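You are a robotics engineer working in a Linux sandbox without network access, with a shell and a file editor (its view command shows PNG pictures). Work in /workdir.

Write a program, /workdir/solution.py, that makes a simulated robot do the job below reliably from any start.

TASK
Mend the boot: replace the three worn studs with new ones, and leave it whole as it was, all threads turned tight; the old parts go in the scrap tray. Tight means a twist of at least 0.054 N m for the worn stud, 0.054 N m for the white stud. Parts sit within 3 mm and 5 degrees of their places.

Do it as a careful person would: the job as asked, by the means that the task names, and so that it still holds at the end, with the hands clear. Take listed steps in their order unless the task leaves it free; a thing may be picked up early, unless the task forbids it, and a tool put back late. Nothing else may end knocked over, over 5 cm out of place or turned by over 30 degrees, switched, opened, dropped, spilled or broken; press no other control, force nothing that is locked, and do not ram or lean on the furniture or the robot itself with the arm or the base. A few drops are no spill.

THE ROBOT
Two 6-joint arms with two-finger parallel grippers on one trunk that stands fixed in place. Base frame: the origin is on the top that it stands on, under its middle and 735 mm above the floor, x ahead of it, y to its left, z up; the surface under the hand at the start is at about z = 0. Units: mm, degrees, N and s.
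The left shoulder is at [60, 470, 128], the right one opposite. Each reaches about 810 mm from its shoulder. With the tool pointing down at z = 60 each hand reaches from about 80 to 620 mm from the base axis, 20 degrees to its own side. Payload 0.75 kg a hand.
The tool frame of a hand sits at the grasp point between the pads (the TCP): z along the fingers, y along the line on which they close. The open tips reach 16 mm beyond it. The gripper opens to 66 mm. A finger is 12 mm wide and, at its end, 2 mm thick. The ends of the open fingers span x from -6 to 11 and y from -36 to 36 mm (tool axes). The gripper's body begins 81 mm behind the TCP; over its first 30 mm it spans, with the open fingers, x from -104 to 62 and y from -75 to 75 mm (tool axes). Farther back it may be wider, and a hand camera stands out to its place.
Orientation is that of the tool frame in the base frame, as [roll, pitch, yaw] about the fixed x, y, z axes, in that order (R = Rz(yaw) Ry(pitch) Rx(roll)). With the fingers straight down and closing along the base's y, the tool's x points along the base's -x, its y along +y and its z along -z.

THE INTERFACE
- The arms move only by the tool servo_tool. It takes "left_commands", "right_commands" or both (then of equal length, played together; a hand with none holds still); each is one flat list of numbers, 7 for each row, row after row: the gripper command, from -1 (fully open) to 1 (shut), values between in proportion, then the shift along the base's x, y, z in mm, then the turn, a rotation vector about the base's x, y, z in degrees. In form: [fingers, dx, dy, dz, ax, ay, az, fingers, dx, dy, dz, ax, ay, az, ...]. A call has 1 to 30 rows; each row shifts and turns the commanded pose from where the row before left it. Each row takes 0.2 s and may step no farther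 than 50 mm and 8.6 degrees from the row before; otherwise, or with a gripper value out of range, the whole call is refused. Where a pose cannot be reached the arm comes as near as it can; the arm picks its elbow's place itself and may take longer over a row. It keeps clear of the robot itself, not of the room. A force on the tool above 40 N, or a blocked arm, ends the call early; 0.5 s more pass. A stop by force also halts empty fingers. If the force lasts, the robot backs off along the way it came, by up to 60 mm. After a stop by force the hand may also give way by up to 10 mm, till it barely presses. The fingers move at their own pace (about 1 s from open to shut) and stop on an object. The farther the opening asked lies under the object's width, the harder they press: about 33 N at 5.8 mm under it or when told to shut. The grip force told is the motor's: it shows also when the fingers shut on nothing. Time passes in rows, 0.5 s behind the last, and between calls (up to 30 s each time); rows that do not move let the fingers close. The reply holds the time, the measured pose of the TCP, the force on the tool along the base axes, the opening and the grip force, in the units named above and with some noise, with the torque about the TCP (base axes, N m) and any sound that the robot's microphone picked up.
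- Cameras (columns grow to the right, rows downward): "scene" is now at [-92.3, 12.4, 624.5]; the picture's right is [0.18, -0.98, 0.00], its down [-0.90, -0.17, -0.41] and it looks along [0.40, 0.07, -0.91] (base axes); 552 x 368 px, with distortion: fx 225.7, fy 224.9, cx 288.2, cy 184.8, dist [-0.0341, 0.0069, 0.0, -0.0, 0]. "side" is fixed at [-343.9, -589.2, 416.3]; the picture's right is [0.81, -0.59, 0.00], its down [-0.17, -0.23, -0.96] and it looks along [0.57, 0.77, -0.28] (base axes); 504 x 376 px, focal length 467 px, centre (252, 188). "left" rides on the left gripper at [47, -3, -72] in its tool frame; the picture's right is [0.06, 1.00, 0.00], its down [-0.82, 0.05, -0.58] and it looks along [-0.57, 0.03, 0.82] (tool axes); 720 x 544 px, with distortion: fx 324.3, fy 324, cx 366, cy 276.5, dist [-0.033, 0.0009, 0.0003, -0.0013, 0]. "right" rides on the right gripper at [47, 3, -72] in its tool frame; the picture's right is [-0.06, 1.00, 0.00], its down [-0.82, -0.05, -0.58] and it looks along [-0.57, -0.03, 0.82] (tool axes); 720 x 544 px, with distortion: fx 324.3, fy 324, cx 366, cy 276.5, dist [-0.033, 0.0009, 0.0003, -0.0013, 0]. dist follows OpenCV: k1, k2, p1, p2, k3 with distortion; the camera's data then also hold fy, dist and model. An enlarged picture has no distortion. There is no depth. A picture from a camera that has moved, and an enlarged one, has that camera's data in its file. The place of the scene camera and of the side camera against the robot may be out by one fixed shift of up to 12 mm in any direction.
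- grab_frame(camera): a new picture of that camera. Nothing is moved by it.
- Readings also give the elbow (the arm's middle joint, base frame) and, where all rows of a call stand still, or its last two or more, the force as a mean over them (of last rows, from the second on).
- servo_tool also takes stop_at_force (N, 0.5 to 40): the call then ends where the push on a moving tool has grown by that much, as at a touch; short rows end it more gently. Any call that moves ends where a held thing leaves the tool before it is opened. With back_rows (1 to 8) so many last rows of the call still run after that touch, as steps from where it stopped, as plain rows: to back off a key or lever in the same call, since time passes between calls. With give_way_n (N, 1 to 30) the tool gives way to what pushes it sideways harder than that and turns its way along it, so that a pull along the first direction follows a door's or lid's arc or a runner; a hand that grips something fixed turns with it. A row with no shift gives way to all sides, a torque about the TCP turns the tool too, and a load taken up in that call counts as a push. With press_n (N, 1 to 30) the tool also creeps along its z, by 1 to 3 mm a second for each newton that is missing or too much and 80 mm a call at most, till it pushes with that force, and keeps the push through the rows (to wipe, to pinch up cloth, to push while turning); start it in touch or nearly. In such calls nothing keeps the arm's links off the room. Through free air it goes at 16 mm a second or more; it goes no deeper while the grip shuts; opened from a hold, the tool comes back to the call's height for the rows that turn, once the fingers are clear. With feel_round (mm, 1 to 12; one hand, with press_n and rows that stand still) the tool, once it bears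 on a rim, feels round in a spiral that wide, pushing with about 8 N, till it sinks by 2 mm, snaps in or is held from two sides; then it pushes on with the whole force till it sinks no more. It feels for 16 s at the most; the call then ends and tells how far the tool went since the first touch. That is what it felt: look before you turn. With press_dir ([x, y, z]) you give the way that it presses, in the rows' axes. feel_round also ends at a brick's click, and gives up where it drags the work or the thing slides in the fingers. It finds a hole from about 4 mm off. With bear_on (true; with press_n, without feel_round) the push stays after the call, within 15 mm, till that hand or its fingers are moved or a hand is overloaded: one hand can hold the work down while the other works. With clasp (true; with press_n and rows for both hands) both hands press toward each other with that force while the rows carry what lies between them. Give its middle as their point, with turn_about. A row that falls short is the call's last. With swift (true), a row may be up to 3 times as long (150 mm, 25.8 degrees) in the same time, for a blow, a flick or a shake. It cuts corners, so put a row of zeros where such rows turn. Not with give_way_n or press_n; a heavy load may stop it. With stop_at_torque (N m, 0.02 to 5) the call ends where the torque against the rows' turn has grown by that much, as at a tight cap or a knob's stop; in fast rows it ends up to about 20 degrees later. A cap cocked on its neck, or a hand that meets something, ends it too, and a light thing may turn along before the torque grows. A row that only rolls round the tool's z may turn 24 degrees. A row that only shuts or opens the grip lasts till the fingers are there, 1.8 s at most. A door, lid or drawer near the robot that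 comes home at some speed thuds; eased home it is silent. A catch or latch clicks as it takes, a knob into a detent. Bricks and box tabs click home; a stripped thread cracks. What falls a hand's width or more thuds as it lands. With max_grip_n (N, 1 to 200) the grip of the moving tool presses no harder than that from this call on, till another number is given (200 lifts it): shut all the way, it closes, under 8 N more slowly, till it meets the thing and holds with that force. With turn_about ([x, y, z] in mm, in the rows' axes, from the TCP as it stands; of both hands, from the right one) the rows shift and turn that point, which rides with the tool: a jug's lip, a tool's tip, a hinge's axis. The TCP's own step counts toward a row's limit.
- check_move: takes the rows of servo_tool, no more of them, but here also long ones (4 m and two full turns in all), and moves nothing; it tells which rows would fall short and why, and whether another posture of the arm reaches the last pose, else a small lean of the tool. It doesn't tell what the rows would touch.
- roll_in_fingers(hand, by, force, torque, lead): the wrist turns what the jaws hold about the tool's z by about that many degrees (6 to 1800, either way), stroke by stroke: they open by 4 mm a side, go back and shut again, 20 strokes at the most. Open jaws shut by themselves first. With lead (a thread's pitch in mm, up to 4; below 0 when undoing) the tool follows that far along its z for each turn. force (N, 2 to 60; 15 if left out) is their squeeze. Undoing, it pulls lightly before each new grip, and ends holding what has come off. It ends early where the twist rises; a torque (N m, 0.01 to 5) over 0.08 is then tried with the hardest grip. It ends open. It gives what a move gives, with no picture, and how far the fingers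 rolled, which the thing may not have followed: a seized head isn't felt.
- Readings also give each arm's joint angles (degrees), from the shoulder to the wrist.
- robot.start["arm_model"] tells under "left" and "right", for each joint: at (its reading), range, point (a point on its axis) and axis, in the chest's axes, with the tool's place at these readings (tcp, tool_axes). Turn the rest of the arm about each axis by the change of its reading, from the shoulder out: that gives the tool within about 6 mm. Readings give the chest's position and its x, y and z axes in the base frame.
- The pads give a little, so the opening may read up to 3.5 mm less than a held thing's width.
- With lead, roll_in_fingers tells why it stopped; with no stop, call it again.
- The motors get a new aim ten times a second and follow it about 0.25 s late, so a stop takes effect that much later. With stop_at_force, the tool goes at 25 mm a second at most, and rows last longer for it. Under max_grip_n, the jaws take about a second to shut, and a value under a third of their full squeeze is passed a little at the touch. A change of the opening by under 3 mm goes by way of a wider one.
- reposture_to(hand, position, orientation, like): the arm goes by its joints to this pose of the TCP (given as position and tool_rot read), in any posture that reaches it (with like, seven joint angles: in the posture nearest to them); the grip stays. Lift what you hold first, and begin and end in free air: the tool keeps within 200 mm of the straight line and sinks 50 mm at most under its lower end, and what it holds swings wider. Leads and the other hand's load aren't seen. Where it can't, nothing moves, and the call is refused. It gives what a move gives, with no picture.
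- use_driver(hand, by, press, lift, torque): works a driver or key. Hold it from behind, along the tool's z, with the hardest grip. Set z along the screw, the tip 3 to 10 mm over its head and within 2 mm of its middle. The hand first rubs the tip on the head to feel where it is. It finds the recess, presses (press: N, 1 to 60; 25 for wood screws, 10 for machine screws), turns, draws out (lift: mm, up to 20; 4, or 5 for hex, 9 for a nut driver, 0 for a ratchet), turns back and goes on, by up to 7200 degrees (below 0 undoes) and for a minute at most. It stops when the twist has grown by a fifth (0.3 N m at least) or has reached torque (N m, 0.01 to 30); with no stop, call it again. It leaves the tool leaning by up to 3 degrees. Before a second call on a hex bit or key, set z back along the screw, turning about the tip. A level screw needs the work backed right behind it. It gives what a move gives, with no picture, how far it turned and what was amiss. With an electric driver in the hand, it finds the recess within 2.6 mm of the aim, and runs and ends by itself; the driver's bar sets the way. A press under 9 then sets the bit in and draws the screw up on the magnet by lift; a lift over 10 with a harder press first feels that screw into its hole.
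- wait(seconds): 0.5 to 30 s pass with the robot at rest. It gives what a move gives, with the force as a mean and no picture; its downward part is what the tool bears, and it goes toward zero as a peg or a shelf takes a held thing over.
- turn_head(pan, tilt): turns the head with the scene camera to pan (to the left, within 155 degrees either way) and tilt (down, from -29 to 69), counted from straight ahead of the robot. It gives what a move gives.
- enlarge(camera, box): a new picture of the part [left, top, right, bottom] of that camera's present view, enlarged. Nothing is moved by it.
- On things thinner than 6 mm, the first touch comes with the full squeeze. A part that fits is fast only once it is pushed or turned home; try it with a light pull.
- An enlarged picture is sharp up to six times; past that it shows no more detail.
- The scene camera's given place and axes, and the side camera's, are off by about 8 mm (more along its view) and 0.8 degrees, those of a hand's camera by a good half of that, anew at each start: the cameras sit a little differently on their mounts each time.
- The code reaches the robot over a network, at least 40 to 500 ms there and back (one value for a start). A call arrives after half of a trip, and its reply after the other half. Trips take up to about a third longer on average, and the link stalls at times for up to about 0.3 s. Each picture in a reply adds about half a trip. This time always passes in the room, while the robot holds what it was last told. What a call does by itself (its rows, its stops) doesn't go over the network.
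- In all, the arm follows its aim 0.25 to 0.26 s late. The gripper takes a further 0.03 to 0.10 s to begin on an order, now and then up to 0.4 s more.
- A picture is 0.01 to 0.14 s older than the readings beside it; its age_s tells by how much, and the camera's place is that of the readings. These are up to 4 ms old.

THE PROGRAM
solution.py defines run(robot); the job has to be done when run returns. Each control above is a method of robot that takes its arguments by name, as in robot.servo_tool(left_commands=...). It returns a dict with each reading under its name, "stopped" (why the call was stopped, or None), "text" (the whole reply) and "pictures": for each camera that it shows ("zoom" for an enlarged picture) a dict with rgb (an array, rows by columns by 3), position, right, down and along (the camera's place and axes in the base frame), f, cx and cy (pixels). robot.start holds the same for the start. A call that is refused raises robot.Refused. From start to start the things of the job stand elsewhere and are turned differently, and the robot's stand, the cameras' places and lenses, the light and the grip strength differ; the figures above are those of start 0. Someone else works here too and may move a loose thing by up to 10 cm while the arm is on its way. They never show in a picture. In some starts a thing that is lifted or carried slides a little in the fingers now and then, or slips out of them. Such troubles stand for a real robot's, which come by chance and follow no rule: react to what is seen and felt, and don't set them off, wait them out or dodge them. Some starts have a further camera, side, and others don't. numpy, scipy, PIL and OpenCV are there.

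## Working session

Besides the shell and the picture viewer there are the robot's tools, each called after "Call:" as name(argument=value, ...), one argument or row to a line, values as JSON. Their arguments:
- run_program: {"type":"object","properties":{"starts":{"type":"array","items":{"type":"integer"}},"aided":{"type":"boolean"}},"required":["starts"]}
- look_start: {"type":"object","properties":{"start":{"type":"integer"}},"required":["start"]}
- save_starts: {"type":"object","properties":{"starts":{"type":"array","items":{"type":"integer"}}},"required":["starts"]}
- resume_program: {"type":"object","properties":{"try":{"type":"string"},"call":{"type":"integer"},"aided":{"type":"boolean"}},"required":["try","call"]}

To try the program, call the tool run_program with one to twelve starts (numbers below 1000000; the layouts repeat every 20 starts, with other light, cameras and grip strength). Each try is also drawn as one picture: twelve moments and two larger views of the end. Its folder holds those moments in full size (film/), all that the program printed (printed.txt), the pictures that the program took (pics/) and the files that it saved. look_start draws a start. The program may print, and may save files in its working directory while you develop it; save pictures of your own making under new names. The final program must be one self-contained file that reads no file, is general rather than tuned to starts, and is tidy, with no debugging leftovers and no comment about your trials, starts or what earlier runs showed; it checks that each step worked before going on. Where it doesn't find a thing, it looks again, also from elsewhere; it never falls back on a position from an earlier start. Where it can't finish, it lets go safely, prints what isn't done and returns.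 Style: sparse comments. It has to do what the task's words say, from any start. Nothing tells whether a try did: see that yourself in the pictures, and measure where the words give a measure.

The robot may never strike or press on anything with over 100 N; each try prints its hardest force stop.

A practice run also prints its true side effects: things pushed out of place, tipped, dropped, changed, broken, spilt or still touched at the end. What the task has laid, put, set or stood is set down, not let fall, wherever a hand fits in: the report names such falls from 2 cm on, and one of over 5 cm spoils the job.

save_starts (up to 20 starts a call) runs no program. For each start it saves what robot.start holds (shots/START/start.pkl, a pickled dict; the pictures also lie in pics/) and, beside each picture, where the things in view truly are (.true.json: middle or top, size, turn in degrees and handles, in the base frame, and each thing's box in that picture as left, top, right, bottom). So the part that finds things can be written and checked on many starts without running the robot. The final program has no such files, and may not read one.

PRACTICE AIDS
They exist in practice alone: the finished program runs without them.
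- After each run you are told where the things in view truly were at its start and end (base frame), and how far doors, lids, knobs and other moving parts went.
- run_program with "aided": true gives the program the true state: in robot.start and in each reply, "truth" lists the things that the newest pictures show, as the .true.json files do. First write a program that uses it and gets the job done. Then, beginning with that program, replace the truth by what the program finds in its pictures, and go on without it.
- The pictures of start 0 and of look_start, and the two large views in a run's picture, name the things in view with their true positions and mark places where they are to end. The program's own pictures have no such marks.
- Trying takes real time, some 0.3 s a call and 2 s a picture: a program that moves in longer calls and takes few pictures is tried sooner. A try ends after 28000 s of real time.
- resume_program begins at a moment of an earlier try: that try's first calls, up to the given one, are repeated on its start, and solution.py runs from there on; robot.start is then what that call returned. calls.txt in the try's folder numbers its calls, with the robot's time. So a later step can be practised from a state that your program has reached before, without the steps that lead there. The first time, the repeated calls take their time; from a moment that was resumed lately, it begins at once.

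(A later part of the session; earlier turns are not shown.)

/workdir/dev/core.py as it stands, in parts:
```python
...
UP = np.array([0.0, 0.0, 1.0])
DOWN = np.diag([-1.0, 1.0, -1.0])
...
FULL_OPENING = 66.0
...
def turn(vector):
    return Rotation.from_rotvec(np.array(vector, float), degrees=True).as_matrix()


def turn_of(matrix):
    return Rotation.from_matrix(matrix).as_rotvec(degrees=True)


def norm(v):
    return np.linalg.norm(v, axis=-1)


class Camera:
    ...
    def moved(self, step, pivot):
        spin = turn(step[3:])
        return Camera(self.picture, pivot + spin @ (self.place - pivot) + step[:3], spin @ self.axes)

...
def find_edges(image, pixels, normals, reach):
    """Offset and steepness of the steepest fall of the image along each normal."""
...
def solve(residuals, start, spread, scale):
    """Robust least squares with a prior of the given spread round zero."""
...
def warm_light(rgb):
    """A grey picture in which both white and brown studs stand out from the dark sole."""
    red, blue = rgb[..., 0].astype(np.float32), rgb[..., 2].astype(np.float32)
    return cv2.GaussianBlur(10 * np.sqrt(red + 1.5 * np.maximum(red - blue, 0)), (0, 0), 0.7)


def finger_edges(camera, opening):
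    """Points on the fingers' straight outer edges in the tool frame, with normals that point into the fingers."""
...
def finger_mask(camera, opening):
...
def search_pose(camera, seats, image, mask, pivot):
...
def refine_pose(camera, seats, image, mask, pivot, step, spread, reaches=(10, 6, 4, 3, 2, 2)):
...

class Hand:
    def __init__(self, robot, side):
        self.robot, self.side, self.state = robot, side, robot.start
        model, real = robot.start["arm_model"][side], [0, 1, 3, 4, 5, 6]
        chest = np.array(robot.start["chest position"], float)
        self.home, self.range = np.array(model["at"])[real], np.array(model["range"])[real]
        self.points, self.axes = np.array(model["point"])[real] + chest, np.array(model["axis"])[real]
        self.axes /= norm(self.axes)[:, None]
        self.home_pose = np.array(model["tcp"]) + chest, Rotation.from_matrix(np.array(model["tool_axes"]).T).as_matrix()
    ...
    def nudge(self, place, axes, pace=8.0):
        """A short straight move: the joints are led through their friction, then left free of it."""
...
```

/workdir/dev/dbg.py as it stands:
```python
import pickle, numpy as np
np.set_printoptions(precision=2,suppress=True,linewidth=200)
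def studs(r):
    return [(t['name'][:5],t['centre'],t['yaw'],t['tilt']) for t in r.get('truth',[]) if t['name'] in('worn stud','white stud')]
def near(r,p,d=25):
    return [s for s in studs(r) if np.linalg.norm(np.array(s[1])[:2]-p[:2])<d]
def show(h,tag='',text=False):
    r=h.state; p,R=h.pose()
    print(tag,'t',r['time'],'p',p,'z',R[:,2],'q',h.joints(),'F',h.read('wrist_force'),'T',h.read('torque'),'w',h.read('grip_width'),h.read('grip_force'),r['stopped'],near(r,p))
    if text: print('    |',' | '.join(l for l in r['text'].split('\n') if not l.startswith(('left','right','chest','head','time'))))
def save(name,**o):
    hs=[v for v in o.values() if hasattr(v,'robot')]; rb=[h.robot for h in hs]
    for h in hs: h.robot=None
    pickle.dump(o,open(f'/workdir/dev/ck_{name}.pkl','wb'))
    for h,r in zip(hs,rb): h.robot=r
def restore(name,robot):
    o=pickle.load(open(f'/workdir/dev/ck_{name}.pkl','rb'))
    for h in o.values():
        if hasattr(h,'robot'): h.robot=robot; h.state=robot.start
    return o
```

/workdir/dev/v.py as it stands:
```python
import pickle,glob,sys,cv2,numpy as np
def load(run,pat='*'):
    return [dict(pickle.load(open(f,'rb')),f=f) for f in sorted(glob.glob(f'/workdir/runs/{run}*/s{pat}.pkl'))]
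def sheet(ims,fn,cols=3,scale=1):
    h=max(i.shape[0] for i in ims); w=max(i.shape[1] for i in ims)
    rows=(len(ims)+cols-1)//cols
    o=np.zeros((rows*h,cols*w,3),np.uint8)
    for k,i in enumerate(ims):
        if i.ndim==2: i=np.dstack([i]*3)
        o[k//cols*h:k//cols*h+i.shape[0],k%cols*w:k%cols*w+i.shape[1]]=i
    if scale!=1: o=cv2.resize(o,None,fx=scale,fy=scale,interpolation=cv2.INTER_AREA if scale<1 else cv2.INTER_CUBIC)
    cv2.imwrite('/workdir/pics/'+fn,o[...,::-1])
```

View /workdir/pics/a.png

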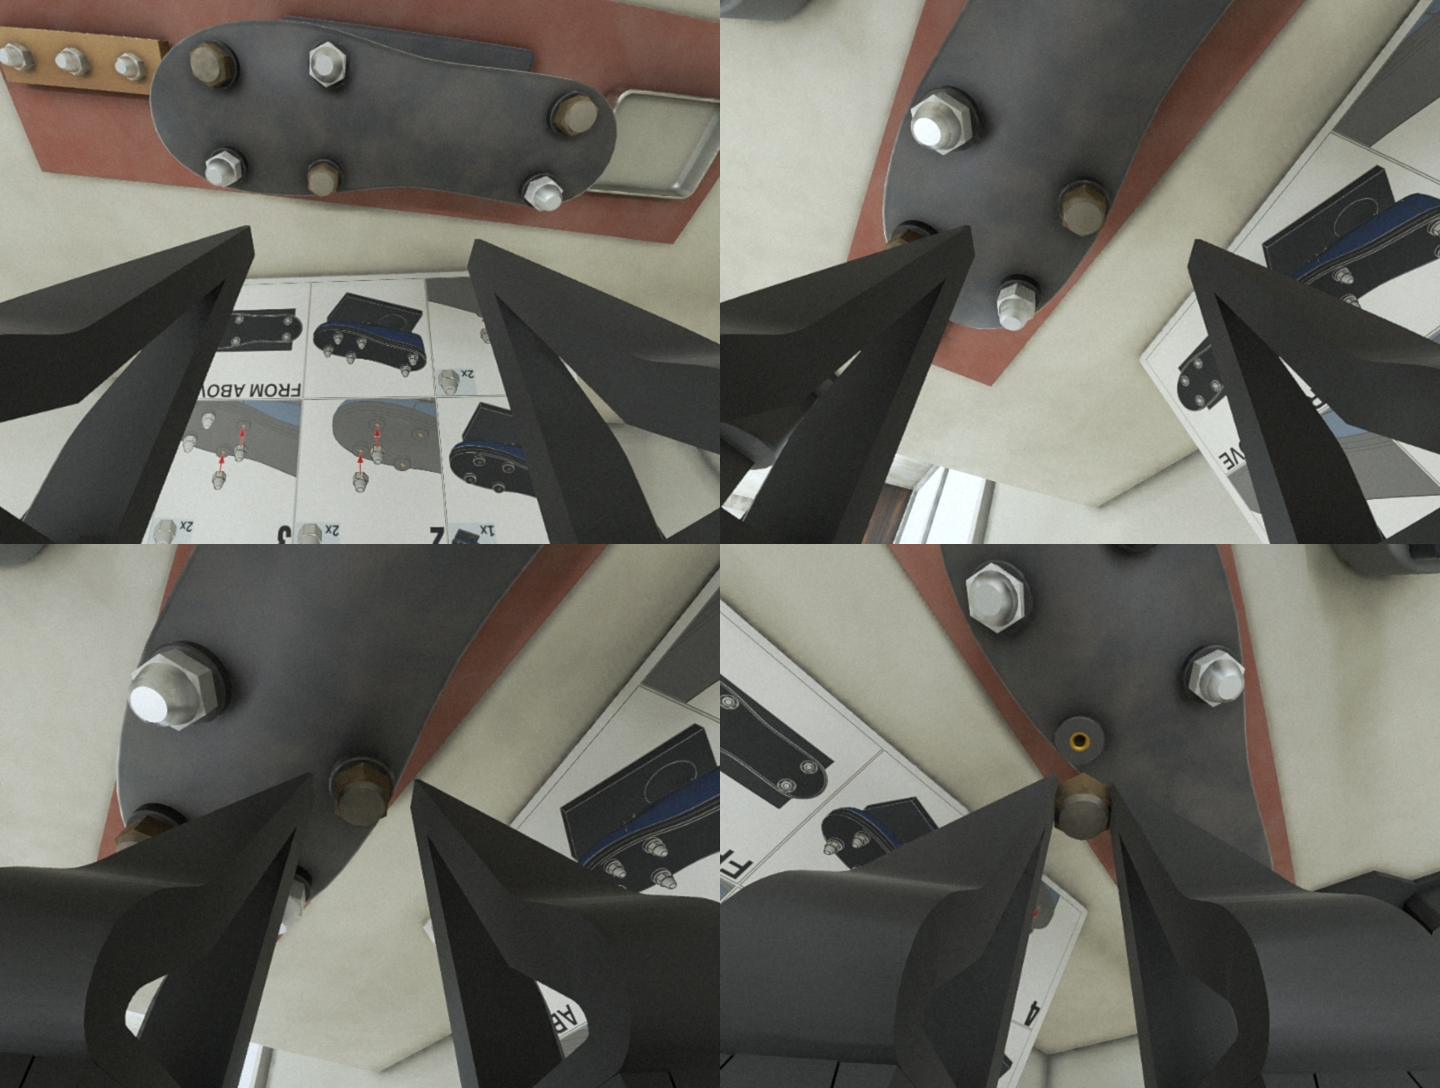

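```bash
cd /workdir && grep -n "repost" -A1 runs/010_start1/printed.txt | cut -c1-500 | head; cat runs/010_start1/calls.txt | head -5 | cut -c1-200; tail -5 runs/009_start1/calls.txt | cut -c1-200; tail -12 runs/009_start1/printed.txt | cut -c1-330; python3 - <<'E'
import pickle,numpy as np
s=pickle.load(open('shots/1/start.pkl','rb'))
np.set_printoptions(precision=2,suppress=True,linewidth=200)
print(s.keys())
for h in('left','right'):
    m=s['arm_model'][h]
    for k in m: print(h,k,np.array(m[k]).tolist() if not isinstance(m[k],str) else m[k])
E
```

```text
1:repost t 3.3 p [234.6  12.9 193. ] z [-0.01  0.02 -1.  ] q [69.1 28.7 55.6  0.  97.2  9.1] F [-3.9 11.4 -3.4] T [ 0.2   0.16 -0.03] w 65.9 0.0 None [('worn ', [236.0, 10.0, 137.0], -90.0, 0)]
2-    | 
--
6:repost t 92.9 p [199.8 208.7 195. ] z [-0.01  0.02 -1.  ] q [ 61.9 -10.6 108.1   0.   83.8   1.8] F [ 4.  -6.5  2.5] T [0.2  0.02 0.  ] w 65.9 0.1 None []
7-    | 
1 1.8 s servo_tool
2 3.3 s reposture_to
3 4.3 s servo_tool
4 6.2 s servo_tool
5 8.2 s servo_tool
114 170.1 s grab_frame
115 171.4 s servo_tool
116 173.2 s servo_tool
117 173.4 s grab_frame
118 173.5 s enlarge
unpull t 155.8 p [236.23   9.94 156.49] z [-0.04  0.03 -1.  ] q [ 69.   30.5  59.6  -0.5  93.4 125.3] F [  4.9 -10.9   5.5] T [ 0.22 -0.01 -0.02] w 15.4 19.5 None [('worn ', [236.0, 11.0, 141.0], -89.0, 0)]
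open t 156.8 p [236.13  10.14 155.99] z [-0.04  0.03 -1.  ] q [ 69.   30.5  59.7  -0.5  93.3 125.3] F [ 4.1 -9.7  3.1] T [0.2  0.05 0.04] w 27.5 0.1 None [('worn ', [236.0, 11.0, 141.0], -90.0, 0)]
   nudge [ 1.07  0.36  3.71 -0.05  0.17  0.2 ] [0.03 0.64 0.08 0.24 0.06 0.12]
   nudge [ 0.57 -0.44  1.11 -0.26  0.08  0.2 ] [0.04 0.64 0.15 0.24 0.06 0.12]
   nudge [-0.83 -0.24 -1.09 -0.05  0.17  0.2 ] [0.02 0.63 0.08 0.24 0.06 0.12]
   nudge [-0.63 -1.14  0.41 -0.26  0.08  0.2 ] [0.07 0.68 0.08 0.24 0.06 0.12]
set t 165.8 p [236.63  11.14 155.29] z [ 0.  0. -1.] q [  69.5   28.3   63.5   -2.2   89.4 -114.3] F [ 2.7 -5.4  0.6] T [-0.05  0.03 -0.04] w 27.5 0.1 None [('worn ', [236.0, 11.0, 141.0], -90.0, 0)]
shut t 167.0 p [236.33  10.24 155.39] z [ 0.  0. -1.] q [  69.6   28.3   63.5   -2.2   89.2 -114.2] F [  3.9 -11.3   2.5] T [0.22 0.12 0.  ] w 15.4 19.7 None [('worn ', [236.0, 11.0, 141.0], -90.0, 0)]
turned t 170.0 p [235.43   9.24 156.39] z [-0.03  0.03 -1.  ] q [ 69.2  30.5  59.6  -0.9  93.3 124.7] F [  4.7 -12.    4.4] T [0.19 0.03 0.02] w 15.4 19.5 None [('worn ', [235.0, 11.0, 142.0], 149.0, 1)]
    | 
pull t 171.4 p [235.63   9.94 160.99] z [-0.04  0.03 -1.  ] q [ 69.1  30.5  58.8  -0.8  94.3 124.8] F [-2.2  4.8 -4.1] T [-0.15 -0.18 -0.01] w 15.4 19.5 None [('worn ', [236.0, 11.0, 147.0], 149.0, 1)]
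up t 173.2 p [235.73   9.94 198.09] z [-0.03  0.02 -1.  ] q [ 69.1  30.6  51.6  -0.8 100.7 124.8] F [-4.9 10.9 -4.2] T [-0.16 -0.16  0.02] w 15.4 20.2 None [('worn ', [236.0, 11.0, 184.0], 149.0, 0)]
dict_keys(['stopped', 'text', 'time', 'left_position', 'left_tool_rot', 'left_wrist_force', 'left_torque', 'left_grip_width', 'left_grip_force', 'left_joint angles', 'left_elbow', 'right_position', 'right_tool_rot', 'right_wrist_force', 'right_torque', 'right_grip_width', 'right_grip_force', 'right_joint angles', 'right_elbow', 'chest position', 'chest axes', 'head pan, tilt', 'pictures', 'arm_model'])
left at [59.99, 13.06, 0.0, 59.68, -0.01, 108.21, 59.7]
left range [[-175.0, 175.0], [-104.0, 70.0], [0.0, 0.0], [2.0, 178.0], [-175.0, 175.0], [-105.0, 126.0], [-175.0, 175.0]]
left point [[60.0, 470.0, -48.0], [60.0, 470.0, 0.0], [60.0, 470.0, 0.0], [122.9, 361.1, 278.8], [218.4, 195.7, 338.2], [266.2, 113.0, 367.9], [265.3, 114.5, 263.1]]
left axis [[0.0, 0.0, -1.0], [0.866, 0.5001, 0.0], [0.0, 0.0, 0.0], [0.866, 0.5001, 0.0], [-0.4776, 0.8269, -0.2968], [0.8659, 0.5002, 0.0002], [0.0081, -0.0144, 0.9999]]
left slides [False, False, False, False, False, False, False]
left tcp [264.6, 115.9, 168.1]
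left tool_axes [[-1.0, 0.0042, 0.0074], [0.0043, 0.9999, 0.0144], [-0.0073, 0.0144, -0.9999]]
right at [59.93, 11.4, 0.0, 61.96, -0.17, 107.47, 59.71]
right range [[-175.0, 175.0], [-104.0, 70.0], [0.0, 0.0], [2.0, 178.0], [-175.0, 175.0], [-105.0, 126.0], [-175.0, 175.0]]
right point [[60.0, -470.0, -48.0], [60.0, -470.0, 0.0], [60.0, -470.0, 0.0], [119.0, -368.2, 282.3], [215.0, -202.3, 339.6], [263.0, -119.4, 368.2], [262.5, -120.9, 263.5]]
right axis [[0.0, 0.0, 1.0], [-0.8654, 0.501, 0.0], [0.0, 0.0, 0.0], [-0.8654, 0.501, 0.0], [0.4801, 0.8292, 0.2863], [-0.865, 0.5018, -0.0029], [-0.0048, -0.014, -0.9999]]
right slides [False, False, False, False, False, False, False]
right tcp [262.1, -122.2, 168.5]
right tool_axes [[-1.0, -0.0021, 0.004], [-0.0022, 0.9999, -0.014], [-0.004, -0.014, -0.9999]]
```

```bash
cd /workdir && python3 - <<'E'
s=open('dev/core.py').read()
i=s.index('class Hand:')
open('dev/core_old.py','w').write(s)
open('dev/base.py','w').write(s[:i])
E
cat > dev/arm.py <<'E'
from base import *
WRIST = 199.8
SAG = np.array([0, -0.9, -0.4, 0, 0, 0])
FRICTION = np.array([0.10, 0.65, 0.15, 0.22, 0.15, 0.15])


class Hand:
    def __init__(self, robot, side):
        self.robot, self.side, self.state = robot, side, robot.start
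        model, real = robot.start["arm_model"][side], [0, 1, 3, 4, 5, 6]
        chest = np.array(robot.start["chest position"], float)
        self.home, self.range = np.array(model["at"])[real], np.array(model["range"])[real]
        self.points, self.axes = np.array(model["point"])[real] + chest, np.array(model["axis"])[real]
        self.axes /= norm(self.axes)[:, None]
        self.home_pose = np.array(model["tcp"]) + chest, Rotation.from_matrix(np.array(model["tool_axes"]).T).as_matrix()
        camera, (place, axes) = Camera(robot.start["pictures"][side]), self.reading()
        self.mount = axes.T @ (camera.place - place), axes.T @ camera.axes
        self.shift, self.spin = np.zeros(3), np.eye(3)
        self.lag = np.array([SAG - FRICTION, SAG + FRICTION])
        self.aim = self.joints() + SAG
        self.grip = -1.0

    def read(self, name):
        return np.array(self.state[f"{self.side}_{name}"], float)

    def reading(self):
        return self.read("position"), Rotation.from_euler("xyz", self.read("tool_rot"), degrees=True).as_matrix()

    def joints(self):
        return self.inverse(*self.reading(), self.read("joint angles")[[0, 1, 3, 4, 5, 6]])

    def pose(self):
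        place, axes = self.reading()
        return place + self.shift, self.spin @ axes

    def forward(self, joints):
        spin, shift, axes, points = np.eye(3), np.zeros(3), [], []
        for axis, point, angle in zip(self.axes, self.points, joints - self.home):
            axes.append(spin @ axis)
            points.append(spin @ point + shift)
            step = turn(axis * angle)
            spin, shift = spin @ step, shift + spin @ (point - step @ point)
        place = spin @ self.home_pose[0] + shift
        jacobian = np.r_[np.radians(np.cross(axes, place - np.array(points))).T, np.array(axes).T]
        return place, spin @ self.home_pose[1], jacobian

    def inverse(self, place, axes, joints):
        for _ in range(40):
            here, facing, jacobian = self.forward(joints)
            step = np.linalg.solve(jacobian, np.r_[place - here, turn_of(axes @ facing.T)])
            joints = joints + step / max(1, abs(step[:5]).max() / 12)
            if abs(step).max() < 0.01:
                break
        return joints

    def joints_for(self, place, axes):
        joints = self.inverse(place - self.shift, self.spin.T @ axes, self.joints())
        joints[5] = (joints[5] + 180) % 360 - 180
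        return joints

    def call(self, control, **arguments):
        self.state = getattr(self.robot, control)(**arguments)
        return self.state

    def rebase(self):
        place, axes, _ = self.forward(self.aim)
        self.call("reposture_to", hand=self.side, position=place.tolist(),
                  orientation=Rotation.from_matrix(axes).as_euler("xyz", degrees=True).tolist())

    def follow(self, aims, **options):
        for first in range(0, len(aims), 30):
            part = aims[first:first + 30]
            poses = [self.forward(joints)[:2] for joints in [self.aim, *part]]
            rows = [float(v) for a, b in zip(poses, poses[1:]) for v in (self.grip, *(b[0] - a[0]), *turn_of(b[1] @ a[1].T))]
            self.call("servo_tool", **{f"{self.side}_commands": rows}, **options)
            if self.state["stopped"]:
                self.aim = self.joints()
                return False
            self.aim = np.array(part[-1])
        return True

    def set_opening(self, opening, **options):
        self.grip = float(np.clip(1 - 2 * opening / FULL_OPENING, -1, 1))
        return self.follow([self.aim], **options)

    def roll_to(self, angle, pace=20.0, **options):
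        count = int(np.ceil(abs(angle - self.aim[5]) / pace))
        return self.follow(np.linspace(self.aim, np.r_[self.aim[:5], angle], count + 1)[1:], **options)

    def travel(self, place, axes, pace=35.0):
        goal = self.joints_for(place, axes) + self.lag.mean(0)
        if abs(goal[5] - self.aim[5]) > 70:
            self.roll_to(goal[5] + np.clip(self.aim[5] - goal[5], -30, 30))
        start, end = self.forward(self.aim)[0], self.forward(goal)[0]
        count = int(np.ceil(max(1, norm(end - start) / pace, abs(goal - self.aim)[[0, 3, 5]].sum() / 7)))
        path = zip(np.linspace(start, end, count + 1)[1:], np.linspace(self.aim, goal, count + 1)[1:])
        return self.follow([self.inverse(point, self.forward(joints)[1], joints) for point, joints in path])

    def gap_to(self, place, axes):
        here, facing = self.pose()
        return np.r_[place - here, turn_of(axes @ facing.T)]

    def snapshot(self):
        picture = self.robot.grab_frame(camera=self.side)["pictures"][self.side]
        return Camera(picture, *self.mount)

    def in_world(self, camera):
        place, axes = self.pose()
        return Camera(camera.picture, place + axes @ camera.place, axes @ camera.axes)

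    def calibrate(self):
        camera = self.snapshot()
        image = cv2.GaussianBlur(camera.picture["rgb"][..., 0].astype(np.float32), (0, 0), 0.7)
        points, normals = finger_edges(camera, self.read("grip_width"))
        step = np.zeros(6)
        for reach in (25, 15, 8, 4, 3, 2):
            pixels = camera.moved(step, camera.place).pixels(points)
            offset, steepness = find_edges(image, pixels, normals, reach)
            edge, clear = pixels + normals * offset[:, None], steepness > 4
            step = solve(lambda x: ((camera.moved(x, camera.place).pixels(points) - edge) * normals).sum(1) * clear, step, np.array([3, 3, 3, 0.1, 0.1, 0.1]), max(0.5, reach / 3))
        camera = camera.moved(step, camera.place)
        self.mount = camera.place, camera.axes
        print("mount", step, ((abs(offset) < 1) & clear).mean())

    def look(self, seats, wide=False):
        local = self.snapshot()
        camera, pivot = self.in_world(local), self.pose()[0]
        image, mask = warm_light(camera.picture["rgb"]), finger_mask(local, self.read("grip_width"))
        step = search_pose(camera, seats, image, mask, pivot) if wide else np.zeros(6)
        spread = np.array([10, 10, 10, 4, 4, 4.0]) if wide else np.array([2, 2, 2, 0.7, 0.7, 0.7])
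        step, good, total = refine_pose(camera, seats, image, mask, pivot, step, spread)
        self.shift, self.spin = self.shift + step[:3], turn(step[3:]) @ self.spin
        print("look", self.side, step, good, total, "offset", self.shift, turn_of(self.spin))
        return camera.moved(step, pivot)
E
cat > solution.py <<'E'
import sys; sys.path.insert(0,'/workdir/dev')
from arm import *; from dbg import *
def run(robot):
    L,R=Hand(robot,'left'),Hand(robot,'right')
    L.rebase(); R.rebase(); R.travel(np.array([250,-300,300]),DOWN)
    rng=np.random.default_rng(0)
    for P in ([236,10,220],[200,210,200]):
      A=turn([0,0,-60])@DOWN; P=np.array(P,float); L.travel(P,A)
      for rows,rel in ((4,0),(4,1),(2,1)):
        print('rows',rows,'rel',rel); lag=None
        for k in range(7):
            T=P+np.r_[rng.uniform(-1,1,2),0]
            q=L.joints_for(T,A)
            back=L.joints_for(T+UP*10,turn([2,0,0])@A)-q; back[5]=1
            if lag is None:
                back0=back; lag=np.where(back<0,L.lag[1],L.lag[0]); print('back',back)
            other=2*L.lag.mean(0)-lag
            path=[q+back+other]*2+[q+lag+back*s for s in np.linspace(1,0,rows+1)]+[q+lag]*2+[q+L.lag.mean(0)]*rel
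            L.follow(path); res=q-L.joints(); g=L.gap_to(T,A)
            L.follow([L.aim]*5); 
            print(g[:3],res,'creep',(L.gap_to(T,A)-g)[:3])
            lag=lag+res*(1 if k==0 else .5)
        print('lag',lag)
E
```

```text
(no output)
```

Call:
run_program(
  starts=[1],
  aided=true,
)

```text
start 1: the program ran to its end; ended at 179 s after 89 calls; force stops 0; side effects: none; picture: runs/011_start1/film.png
truly, at the start (base frame, mm): white stud middle [197.0, -161.0, 31.0], turned -90.0 degrees; white stud middle [236.0, -48.0, 140.0], turned -90.0 degrees; white stud middle [178.0, 10.0, 140.0], turned -90.0 degrees; white stud middle [197.0, -208.0, 31.0], turned -90.0 degrees; white stud middle [197.0, -255.0, 31.0], turned -90.0 degrees; white stud middle [228.0, 140.0, 140.0], turned -90.0 degrees; worn stud middle [184.0, -48.0, 137.0], turned -90.0 degrees; worn stud middle [236.0, 10.0, 137.0], turned -90.0 degrees; worn stud middle [185.0, 140.0, 137.0], turned -90.0 degrees; scrap tray top [207.0, 287.0, 12.0], turned -87.0 degrees; boot stand middle [207.0, 42.0, 71.0], turned -90.0 degrees; stud block middle [197.0, -208.0, 16.0], turned -90.0 degrees; stud leaflet middle [483.0, 66.0, 133.0], turned -80.0 degrees; red work board middle [207.0, 42.0, 4.0], turned -90.0 degrees; scrap tray middle [207.0, 287.0, 19.0], turned -87.0 degrees
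truly, at the end (base frame, mm): white stud middle [197.0, -161.0, 31.0], turned -90.0 degrees; white stud middle [236.0, -48.0, 140.0], turned -90.0 degrees; white stud middle [178.0, 10.0, 140.0], turned -90.0 degrees; white stud middle [197.0, -208.0, 31.0], turned -90.0 degrees; white stud middle [197.0, -255.0, 31.0], turned -90.0 degrees; white stud middle [228.0, 140.0, 140.0], turned -90.0 degrees; worn stud middle [184.0, -48.0, 137.0], turned -90.0 degrees; worn stud middle [236.0, 10.0, 137.0], turned -90.0 degrees; worn stud middle [185.0, 140.0, 137.0], turned -90.0 degrees; scrap tray top [207.0, 287.0, 12.0], turned -87.0 degrees; scrap tray middle [207.0, 287.0, 19.0], turned -87.0 degrees; boot stand middle [207.0, 42.0, 71.0], turned -90.0 degrees; red work board middle [207.0, 42.0, 4.0], turned -90.0 degrees; stud block middle [197.0, -208.0, 16.0], turned -90.0 degrees; stud leaflet middle [483.0, 66.0, 133.0], turned -80.0 degrees
1 -0.3 -0.4]
[0.18 0.48 2.2 ] [-0.03 -0.19 -0.11 -0.03  0.1  -0.03] creep [ 0.  -0.2  0.5]
[ 0.27 -1.36  0.8 ] [ 0.01  0.64 -1.23  0.03  0.78  0.12] creep [ 0.  -0.2  0.6]
[0.05 0.52 1.9 ] [ 0.01  0.09 -0.52 -0.08  0.55 -0.21] creep [ 0.  -0.1  0.3]
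[0.87 1.08 4.6 ] [-0.18  0.04 -0.95  0.1   0.9   0.04] creep [ 0.1 -0.3 -0.3]
[-0.93  0.12 -1.  ] [ 0.08  0.12  0.    0.05  0.18 -0.11] creep [ 0.1 -0.1  0.2]
[ 0.54  0.64 -0.2 ] [-0.09 -0.13  0.26 -0.   -0.13 -0.19] creep [ 0.  -0.2  0.6]
lag [-0.28 -1.65 -1.89  0.27  1.27 -0.52]
rows 4 rel 0
back [ 0.63  0.97 -2.87 -0.93  3.67  1.  ]
[ 0.29  1.18 -3.1 ] [-0.31  0.41  0.18  0.23  0.2  -0.44] creep [ 0.1 -0.2  0.1]
[ 0.18  0.08 -0.9 ] [-0.04  0.15  0.02  0.01  0.03 -0.04] creep [ 0.1 -0.2  0.2]
[0.55 0.65 0.3 ] [-0.09  0.07 -0.13 -0.09  0.26  0.02] creep [ 0.1 -0.2  0.2]
[-0.43  0.67 -0.8 ] [ 0.01 -0.13  0.28  0.   -0.15  0.21] creep [0.1 0.  0.3]
[ 0.97 -0.42 -0.4 ] [-0.13  0.1  -0.02 -0.   -0.18 -0.42] creep [ 0.1 -0.2  0.1]
[-0.85 -0.08 -0.9 ] [ 0.08  0.02  0.15  0.1  -0.08  0.07] creep [ 0.  -0.1  0.2]
[-0.33  0.6   0.3 ] [ 0.07 -0.2   0.14 -0.1  -0.04  0.08] creep [ 0.1 -0.2  0.1]
lag [-0.46 -1.13  0.16  0.41 -0.03 -0.63]
rows 4 rel 1
back [ 0.63  0.97 -2.87 -0.93  3.66  1.  ]
[ 0.9   1.09 -3.3 ] [-0.35  0.62  0.02  0.14  0.36 -0.36] creep [ 0.1 -0.1  0.1]
[ 1.36  2.   -0.1 ] [-0.35 -0.01  0.03 -0.09  0.29 -0.34] creep [ 0.1 -0.1  0. ]
[ 0.31 -0.1  -1.1 ] [-0.04  0.07  0.14  0.   -0.21  0.06] creep [0.1 0.  0. ]
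[ 0.98 -0.54  0.8 ] [-0.05  0.1  -0.25 -0.1   0.06 -0.34] creep [ 0.   0.  -0.2]
[ 0.4   0.04 -0.2 ] [-0.14  0.03  0.01  0.1  -0.04  0.05] creep [ 0.1 -0.1  0. ]
[1.4  1.48 0.8 ] [-0.45 -0.08 -0.08  0.1   0.25 -0.56] creep [0. 0. 0.]
[ 0.53 -0.09 -0.2 ] [-0.15 -0.07  0.1   0.09 -0.24 -0.16] creep [ 0.   0.  -0.1]
lag [-1.03 -0.91 -0.25  0.41  0.26 -1.16]
rows 2 rel 1
back [ 0.63  0.97 -2.87 -0.93  3.66  1.  ]
[ 1.36  1.45 -2.1 ] [-0.38  0.45 -0.04  0.03  0.39 -0.29] creep [ 0.1 -0.2  0.2]
[ 0.18  0.01 -0.7 ] [-0.18  0.22 -0.08  0.21  0.15 -0.6 ] creep [ 0.1 -0.1  0.1]
[0.5  0.35 0.7 ] [-0.13  0.23 -0.37  0.01  0.53  0.07] creep [ 0.  -0.1  0.1]
[ 0.74  0.69 -1.2 ] [-0.13  0.18  0.06 -0.09  0.07 -0.02] creep [ 0.1 -0.2  0.1]
[ 1.    1.32 -0.3 ] [-0.3   0.14 -0.08  0.01  0.34 -0.5 ] creep [ 0.1 -0.2  0.1]
[1.92 1.39 0.  ] [-0.53  0.13 -0.13  0.11  0.3  -0.64] creep [0.2 0.  0.1]
[ 1.36  0.67 -0.2 ] [-0.23  0.08 -0.04 -0.1   0.06 -0.42] creep [ 0.4 -0.1 -0.2]
lag [-1.23 -0.61 -0.61  0.33  0.97 -1.49]
```

```bash
cd /workdir && head -30 runs/011_start1/printed.txt
```

```text
rows 4 rel 0
back [ 0.29  2.86 -6.8  -0.74  5.82  1.  ]
[0.87 1.14 3.5 ] [-0.14 -0.12 -0.48 -0.02  0.5  -0.04] creep [ 0.  -0.1 -0.1]
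[-1.02  1.03 -0.1 ] [ 0.09 -0.72  1.23 -0.05 -0.81  0.18] creep [ 0.  -0.2 -0.2]
[-0.37 -1.37 -1.3 ] [ 0.09  0.36 -0.35  0.02  0.09 -0.01] creep [ 0.1 -0.2 -0.1]
[ 0.21  0.16 -0.5 ] [ 0.02 -0.14  0.33 -0.12 -0.27 -0.01] creep [ 0.  -0.1 -0.2]
[ 0.39 -0.43  0.  ] [-0.07  0.24 -0.41  0.12  0.25 -0.15] creep [ 0.1 -0.2 -0.2]
[ 0.23 -0.09  1.1 ] [-0.01  0.02 -0.24 -0.02  0.13  0.08] creep [ 0.  -0.2 -0.2]
[-0.79  0.17 -0.5 ] [ 0.11 -0.04  0.17 -0.09 -0.01  0.19] creep [ 0.  -0.1 -0.2]
lag [-0.12 -1.81 -0.36  0.14  0.03 -0.04]
rows 4 rel 1
back [ 0.29  2.87 -6.83 -0.74  5.83  1.  ]
[ 0.16 -0.35  2.6 ] [ 0.05  0.08 -0.64 -0.13  0.38  0.22] creep [ 0.   0.1 -0.4]
[-0.87  0.58  4.5 ] [ 0.1  -0.5  -0.03 -0.08  0.04 -0.11] creep [0.  0.  0.3]
[-0.6   1.65  4.2 ] [-0.08 -0.31 -0.3   0.2   0.58 -0.05] creep [ 0.  -0.1 -0.2]
[ 0.76 -0.05 -2.8 ] [-0.07  0.35 -0.04 -0.03  0.1  -0.17] creep [-0.1  0.2  0.3]
[0.34 1.39 3.  ] [-0.09 -0.18 -0.29  0.    0.47  0.11] creep [0.  0.  0.2]
[0.43 0.47 0.4 ] [-0.09  0.25 -0.49  0.05  0.54 -0.28] creep [0.  0.3 0.6]
[-0.61  1.36  3.3 ] [ 0.01 -0.25 -0.22 -0.    0.47  0.01] creep [-0.4 -0.4  1.3]
lag [-0.16 -1.79 -1.58  0.16  1.33 -0.17]
rows 2 rel 1
back [ 0.29  2.82 -6.73 -0.74  5.78  1.  ]
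[0.47 0.7  5.1 ] [-0.09 -0.38 -0.36  0.02  0.23 -0.18] creep [ 0.1 -0.3 -0.4]
[0.18 0.48 2.2 ] [-0.03 -0.19 -0.11 -0.03  0.1  -0.03] creep [ 0.  -0.2  0.5]
[ 0.27 -1.36  0.8 ] [ 0.01  0.64 -1.23  0.03  0.78  0.12] creep [ 0.  -0.2  0.6]
[0.05 0.52 1.9 ] [ 0.01  0.09 -0.52 -0.08  0.55 -0.21] creep [ 0.  -0.1  0.3]
[0.87 1.08 4.6 ] [-0.18  0.04 -0.95  0.1   0.9   0.04] creep [ 0.1 -0.3 -0.3]
[-0.93  0.12 -1.  ] [ 0.08  0.12  0.    0.05  0.18 -0.11] creep [ 0.1 -0.1  0.2]
[ 0.54  0.64 -0.2 ] [-0.09 -0.13  0.26 -0.   -0.13 -0.19] creep [ 0.  -0.2  0.6]
lag [-0.28 -1.65 -1.89  0.27  1.27 -0.52]
```

```bash
cd /workdir && python3 - <<'E'
s=open('dev/arm.py').read()
s=s.replace('''    def snapshot(self):''','''    def nudge(self, wanted, **options):
        """Leads the joints through their friction by these angles, then leaves them free of it."""
        start, moving, way = self.joints(), wanted != 0, (wanted > 0).astype(int)
        lag = np.where(moving, self.lag[way, range(6)], self.lag.mean(0))
        count = int(np.ceil(max(2, norm((self.forward(start)[2] @ wanted)[:3]) / 5, abs(wanted).max() / 2.5)))
        shares = [*(np.sin(np.linspace(0, np.pi / 2, count + 1)[1:])), 1]
        self.follow([start + lag + wanted * share for share in shares] + [start + wanted + self.lag.mean(0)], **options)
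        short = (start + wanted - self.joints()) * moving
        self.lag[way, range(6)] += 0.35 * np.clip(short, -0.3, 0.3)
        self.lag = np.clip(self.lag, SAG + np.outer([-2, 0.2], FRICTION), SAG + np.outer([-0.2, 2], FRICTION))
        return short

    def settle(self, place, axes, across=0.5, along=1.0, lean=1.2, tries=8):
        limits = np.array([across, along, lean, 3.0])

        def misses(gap):
            return np.array([norm(gap[:2]), abs(gap[2]), norm(gap[3:5]), abs(gap[5])]) / limits

        for _ in range(tries):
            gap = self.gap_to(place, axes)
            if misses(gap).max() < 1:
                return True
            jacobian = self.forward(self.joints())[2]
            for used, fixed in (([3, 4], [0, 1]), ([1, 3, 4], [0, 1, 2]), (range(6), range(6))):
                wanted = np.zeros(6)
                wanted[list(used)] = np.linalg.solve(jacobian[np.ix_(fixed, used)], gap[list(fixed)])
                if misses(gap - jacobian @ wanted).max() < 0.9:
                    break
            if len(used) == 6:
                wanted = self.joints_for(place, axes) - self.joints()
            wanted[abs(wanted) < 0.05] = 0
            short = self.nudge(wanted)
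            print("   nudge", wanted, short, self.gap_to(place, axes)[:5])
        return False

    def snapshot(self):''')
open('dev/arm.py','w').write(s)
E
cat > solution.py <<'E'
import sys; sys.path.insert(0,'/workdir/dev')
from arm import *; from dbg import *
def run(robot):
    o=restore('b',robot); seats=o['seats']
    robot.start.setdefault('arm_model',pickle.load(open('/workdir/shots/1/start.pkl','rb'))['arm_model'])
    robot.start['pictures']=pickle.load(open('/workdir/shots/1/start.pkl','rb'))['pictures']
    L=Hand(robot,'left'); L.mount,L.shift,L.spin,L.grip=o['L'].mount,o['L'].shift,o['L'].spin,1.0
    seats[3].kind=None; s=seats[3]
    L.rebase(); show(L,'rebase'); A=turn([0,0,60])@DOWN
    L.settle(s.place+UP*45,A); L.look(seats); show(L)
    L.settle(s.place+UP*31,A); L.look(seats); show(L); robot.enlarge(camera='left',box=[280,140,460,280])
    L.settle(s.place+UP*31,A,0.4); show(L); save('c',L=L,seats=seats)
    for k in range(6):
        J=L.forward(L.joints())[2]; w=np.zeros(6); w[1]=0.25
        if k==0: L.aim[1]+=0; 
        L.follow([L.aim+w*(3 if k==0 else 1)]*2); show(L,'dn'); print(L.aim-L.joints())
    L.look(seats); robot.enlarge(camera='left',box=[280,140,460,280])
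    for k in range(8):
        L.roll_to(L.aim[5]-30); show(L,'r',1)
    L.follow([L.aim-[0,2.2,0,0,0,0]]*3); show(L,'pull')
E
sed -i 's/^def restore(name,robot):/def restore(name,robot):\n    import core/' dev/dbg.py
```

```text
(no output)
```

Call:
resume_program(
  try="009_start1",
  call=118,
  aided=true,
)

```text
start 1: the program ran to its end; ended at 208 s after 32 calls; force stops 0; side effects: worn stud3 is still touched; picture: runs/012_start1/film.png
truly, at the start (base frame, mm): white stud middle [197.0, -161.0, 31.0], turned -90.0 degrees; white stud middle [236.0, -48.0, 140.0], turned -90.0 degrees; white stud middle [178.0, 10.0, 140.0], turned -90.0 degrees; white stud middle [197.0, -208.0, 31.0], turned -90.0 degrees; white stud middle [197.0, -255.0, 31.0], turned -90.0 degrees; white stud middle [228.0, 140.0, 140.0], turned -90.0 degrees; worn stud middle [184.0, -48.0, 137.0], turned -90.0 degrees; worn stud middle [236.0, 10.0, 137.0], turned -90.0 degrees; worn stud middle [185.0, 140.0, 137.0], turned -90.0 degrees; scrap tray top [207.0, 287.0, 12.0], turned -87.0 degrees; boot stand middle [207.0, 42.0, 71.0], turned -90.0 degrees; stud block middle [197.0, -208.0, 16.0], turned -90.0 degrees; stud leaflet middle [483.0, 66.0, 133.0], turned -80.0 degrees; red work board middle [207.0, 42.0, 4.0], turned -90.0 degrees; scrap tray middle [207.0, 287.0, 19.0], turned -87.0 degrees
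truly, at the end (base frame, mm): white stud middle [197.0, -161.0, 31.0], turned -90.0 degrees; white stud middle [236.0, -48.0, 140.0], turned -90.0 degrees; white stud middle [178.0, 10.0, 140.0], turned -90.0 degrees; white stud middle [197.0, -208.0, 31.0], turned -90.0 degrees; white stud middle [197.0, -255.0, 31.0], turned -90.0 degrees; white stud middle [228.0, 140.0, 140.0], turned -90.0 degrees; worn stud middle [184.0, -48.0, 137.0], turned -90.0 degrees; worn stud middle [236.0, 10.0, 141.0], turned -91.0 degrees; worn stud middle [185.0, 140.0, 137.0], turned -90.0 degrees; scrap tray top [207.0, 287.0, 12.0], turned -87.0 degrees; boot stand middle [207.0, 42.0, 71.0], turned -90.0 degrees; red work board middle [207.0, 42.0, 4.0], turned -90.0 degrees; stud leaflet middle [483.0, 66.0, 133.0], turned -80.0 degrees; stud block middle [197.0, -208.0, 16.0], turned -90.0 degrees; scrap tray middle [207.0, 287.0, 19.0], turned -87.0 degrees
53 -0.14  0.23  0.08]
dn t 196.7 p [235.78   9.25 156.9 ] z [ 0.    0.02 -1.  ] q [ 69.49  29.28  61.7   -1.59  91.02 125.56] F [-0.5  3.   5.4] T [0.1  0.11 0.01] w 15.4 19.9 None [('worn ', [236.0, 11.0, 142.0], 150.0, 0)]
[-0.03 -0.11 -0.49 -0.05  0.18  0.15]
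dn t 197.8 p [235.78   9.25 156.9 ] z [ 0.    0.02 -1.  ] q [ 69.52  29.33  61.62  -1.67  91.11 125.6 ] F [-3.6  7.4  4.5] T [ 0.08 -0.05  0.04] w 15.4 19.9 None [('worn ', [236.0, 11.0, 142.0], 150.0, 0)]
[-0.06  0.09 -0.41  0.03  0.09  0.12]
look left [ 0.1   0.26 -0.18 -0.08  0.09  0.05] 175 218 offset [-1.72 -2.19  0.71] [-1.51  0.78  3.66]
r t 199.3 p [235.68   9.61 156.51] z [-0.    0.02 -1.  ] q [69.53 29.47 61.43 -1.63 91.38 95.82] F [-1.2  4.7  5.4] T [-0.07 -0.05  0.04] w 15.4 19.5 None [('worn ', [236.0, 11.0, 142.0], 120.0, 1)]
    | 
r t 200.3 p [235.68   9.91 156.41] z [-0.    0.02 -1.  ] q [69.5  29.55 61.31 -1.59 91.6  65.96] F [-2.3  6.4  5.2] T [-0.09 -0.16  0.  ] w 15.4 19.5 None [('worn ', [236.0, 11.0, 142.0], 90.0, 1)]
    | 
r t 201.3 p [235.68  10.21 156.31] z [-0.    0.02 -1.  ] q [69.51 29.51 61.41 -1.63 91.58 36.23] F [-2.2  5.3  6. ] T [-0.21 -0.03  0.08] w 15.4 20.0 None [('worn ', [236.0, 11.0, 142.0], 60.0, 1)]
    | 
r t 202.4 p [235.98  10.31 156.21] z [-0.    0.02 -1.  ] q [69.47 29.53 61.39 -1.63 91.62  6.08] F [-1.2  2.5  6.8] T [ 0.08 -0.03  0.01] w 15.4 20.2 None [('worn ', [236.0, 11.0, 142.0], 30.0, 1)]
    | 
r t 203.4 p [236.38  10.31 156.11] z [-0.    0.03 -1.  ] q [ 69.44  29.61  61.28  -1.69  91.69 -23.93] F [-1.5  5.8  4.3] T [ 0.1  -0.07  0.01] w 15.4 19.4 None [('worn ', [236.0, 10.0, 142.0], 0.0, 1)]
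    | 
r t 204.4 p [236.58  10.21 156.01] z [-0.    0.02 -1.  ] q [ 69.43  29.57  61.37  -1.71  91.55 -54.  ] F [-1.1  4.9  5.1] T [ 0.11 -0.03  0.  ] w 15.4 19.8 None [('worn ', [236.0, 10.0, 141.0], -30.0, 1)]
    | 
r t 205.4 p [236.78  10.01 155.91] z [-0.    0.02 -1.  ] q [ 69.41  29.56  61.4   -1.7   91.43 -84.11] F [-0.7  1.9  6.5] T [ 0.15 -0.06  0.05] w 15.4 19.4 None [('worn ', [236.0, 10.0, 141.0], -60.0, 1)]
    | 
r t 206.4 p [236.78   9.81 155.81] z [-0.    0.02 -1.  ] q [  69.44   29.62   61.32   -1.76   91.46 -113.8 ] F [-0.8  2.1  6.4] T [ 0.16 -0.03  0.05] w 15.4 20.0 None [('worn ', [236.0, 10.0, 141.0], -90.0, 1)]
    | 
pull t 207.7 p [236.78   9.81 155.81] z [-0.    0.02 -1.  ] q [  69.43   29.53   61.46   -1.73   91.3  -114.11] F [  4.9 -14.8  -1.3] T [ 0.12 -0.1   0.07] w 15.4 19.7 None [('worn ', [236.0, 10.0, 141.0], -91.0, 1)]
```

```bash
cd /workdir && head -36 runs/012_start1/printed.txt | cut -c1-260; ls runs/012_start1/pics; python3 -c "
import sys,glob; sys.path.insert(0,'dev')
from v import *
fs=sorted(glob.glob('runs/012_start1/pics/*zoom.png'))
ims=[cv2.imread(f)[...,::-1] for f in fs]; print([i.shape for i in ims])
sheet(ims,'a.png',2,0.8)
"
```

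```text
rebase t 174.4 p [235.83  10.14 198.69] z [-0.03  0.02 -1.  ] q [ 69.12  30.61  51.4   -0.77 100.84 124.79] F [-1.   5.5 -2.8] T [-0.15 -0.13  0.  ] w 15.4 20.7 None [('worn ', [236.0, 11.0, 184.0], 149.0, 0)]
   nudge [ 0.45 -2.18  7.39 -1.12 -7.05  0.95] [ 0.09 -0.57  0.27  0.07  0.02  0.01] [-1.43  0.96  3.51 -0.29 -0.05]
   nudge [ 0.   -0.41  0.    0.29  0.31  0.  ] [-0.   -0.22  0.   -0.15 -0.36 -0.  ] [ 0.87 -0.64  1.61 -0.51 -0.62]
   nudge [ 0.   -0.19  0.   -0.17 -0.31  0.  ] [ 0.    0.   -0.   -0.04  0.28  0.  ] [-0.23  0.06  1.31 -0.08 -0.29]
   nudge [ 0.   -0.15  0.    0.06  0.    0.  ] [-0.   -0.14  0.    0.08 -0.   -0.  ] [-0.03 -0.44  1.11 -0.22 -0.33]
   nudge [ 0.   -0.13  0.    0.05 -0.15  0.  ] [ 0.    0.05 -0.   -0.07  0.05  0.  ] [ 0.17  0.06 -0.19  0.14 -0.3 ]
look left [ 0.08  0.13  0.02  0.34 -0.26 -0.16] 160 176 offset [-1.78 -2.03  0.51] [-1.36  1.13  3.51]
 t 182.0 p [235.92  10.07 179.21] z [-0.  0. -1.] q [ 69.45  28.43  58.75  -1.56  93.83 125.72] F [-0.2  0.3 -1.5] T [-0.16  0.01 -0.05] w 15.4 20.0 None [('worn ', [236.0, 11.0, 165.0], 150.0, 2)]
   nudge [ 0.   -0.23  3.1   0.   -3.06  0.15] [-0.   -0.09  0.03  0.    0.16  0.16] [-0.42  0.63  0.59  0.04  0.16]
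   nudge [0.   0.   0.   0.   0.21 0.  ] [ 0.   -0.    0.   -0.   -0.13  0.  ] [-0.42 -0.27  0.99 -0.28  0.01]
look left [-0.04 -0.43  0.39 -0.06 -0.44  0.1 ] 169 206 offset [-1.82 -2.45  0.9 ] [-1.43  0.69  3.61]
 t 185.3 p [236.38   9.85 164.4 ] z [ 0.01  0.   -1.  ] q [ 69.43  28.39  61.73  -1.64  90.95 125.67] F [-1.6  4.5 -2.9] T [-0.19  0.   -0.03] w 15.4 20.0 None [('worn ', [236.0, 11.0, 150.0], 150.0, 2)]
   nudge [0.   0.   0.   0.09 0.08 0.  ] [-0.   -0.    0.   -0.09 -0.22 -0.  ] [ 0.62 -0.15  0.5  -0.38  0.19]
   nudge [ 0.    0.    0.   -0.15 -0.1   0.  ] [ 0.    0.    0.   -0.15 -0.12  0.  ] [ 0.62 -0.25  0.3  -0.38  0.19]
   nudge [ 0.    0.    0.   -0.14 -0.13  0.  ] [ 0.   -0.    0.    0.17  0.1   0.  ] [-0.78  0.35  0.2  -0.26  0.58]
   nudge [0.   0.   0.   0.17 0.17 0.  ] [-0.    0.    0.    0.11 -0.09 -0.  ] [-0.18  0.05 -0.9  -0.31  0.5 ]
 t 191.4 p [236.18   9.95 165.9 ] z [ 0.01  0.01 -1.  ] q [ 69.48  28.4   61.43  -1.72  91.3  125.71] F [-0.7 -0.2  0.6] T [0.18 0.1  0.02] w 15.4 20.7 None [('worn ', [236.0, 11.0, 151.0], 150.0, 2)]
dn t 192.4 p [236.58   8.95 164.2 ] z [ 0.01  0.   -1.  ] q [ 69.44  28.61  61.4   -1.64  91.05 125.68] F [-1.8  3.6  0.3] T [-0.12 -0.06  0.  ] w 15.4 19.8 None [('worn ', [237.0, 10.0, 149.0], 150.0, 2)]
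[ 0.02 -0.43 -0.19  0.    0.15  0.03]
dn t 193.7 p [236.48   9.35 162.  ] z [ 0.01  0.01 -1.  ] q [ 69.42  28.7   61.68  -1.61  90.91 125.67] F [-2.6  4.9 -1. ] T [-0.08 -0.15 -0.01] w 15.4 20.3 None [('worn ', [236.0, 11.0, 147.0], 150.0, 1)]
[ 0.04 -0.27 -0.47 -0.03  0.3   0.04]
dn t 194.7 p [236.38   9.15 159.7 ] z [ 0.    0.01 -1.  ] q [ 69.46  28.98  61.66  -1.65  90.93 125.72] F [-1.8  3.6  0.5] T [ 0.01 -0.1   0.02] w 15.4 19.9 None [('worn ', [236.0, 11.0, 145.0], 150.0, 1)]
[ 0.   -0.3  -0.45  0.01  0.28 -0.  ]
dn t 195.7 p [235.78   9.25 157.1 ] z [-0.    0.02 -1.  ] q [ 69.46  29.23  61.73  -1.5   90.98 125.63] F [-2.8  5.5 -0.3] T [0.01 0.03 0.03] w 15.4 19.4 None [('worn ', [236.0, 11.0, 142.0], 150.0, 1)]
[ 0.   -0.31 -0.53 -0.14  0.23  0.08]
dn t 196.7 p [235.78   9.25 156.9 ] z [ 0.    0.02 -1.  ] q [ 69.49  29.28  61.7   -1.59  91.02 125.56] F [-0.5  3.   5.4] T [0.1  0.11 0.01] w 15.4 19.9 None [('worn ', [236.0, 11.0, 142.0], 150.0, 0)]
[-0.03 -0.11 -0.49 -0.05  0.18  0.15]
dn t 197.8 p [235.78   9.25 156.9 ] z [ 0.    0.02 -1.  ] q [ 69.52  29.33  61.62  -1.67  91.11 125.6 ] F [-3.6  7.4  4.5] T [ 0.08 -0.05  0.04] w 15.4 19.9 None [('worn ', [236.0, 11.0, 142.0], 150.0, 0)]
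[-0.06  0.09 -0.41  0.03  0.09  0.12]
look left [ 0.1   0.26 -0.18 -0.08  0.09  0.05] 175 218 offset [-1.72 -2.19  0.71] [-1.51  0.78  3.66]
r t 199.3 p [235.68   9.61 156.51] z [-0.    0.02 -1.  ] q [69.53 29.47 61.43 -1.63 91.38 95.82] F [-1.2  4.7  5.4] T [-0.07 -0.05  0.04] w 15.4 19.5 None [('worn ', [236.0, 11.0, 142.0], 120.0, 1)]
    | 
r t 200.3 p [235.68   9.91 156.41] z [-0.    0.02 -1.  ] q [69.5  29.55 61.31 -1.59 91.6  65.96] F [-2.3  6.4  5.2] T [-0.09 -0.16  0.  ] w 15.4 19.5 None [('worn ', [236.0, 11.0, 142.0], 90.0, 1)]
    | 
r t 201.3 p [235.68  10.21 156.31] z [-0.    0.02 -1.  ] q [69.51 29.51 61.41 -1.63 91.58 36.23] F [-2.2  5.3  6. ] T [-0.21 -0.03  0.08] w 15.4 20.0 None [('worn ', [236.0, 11.0, 142.0], 60.0, 1)]
    | 
147_zoom.json
147_zoom.png
155_left.json
155_left.png
158_left.json
158_left.png
159_zoom.json
159_zoom.png
171_left.json
171_left.png
172_zoom.json
172_zoom.png
[(546, 720, 3), (546, 720, 3), (546, 720, 3)]
```

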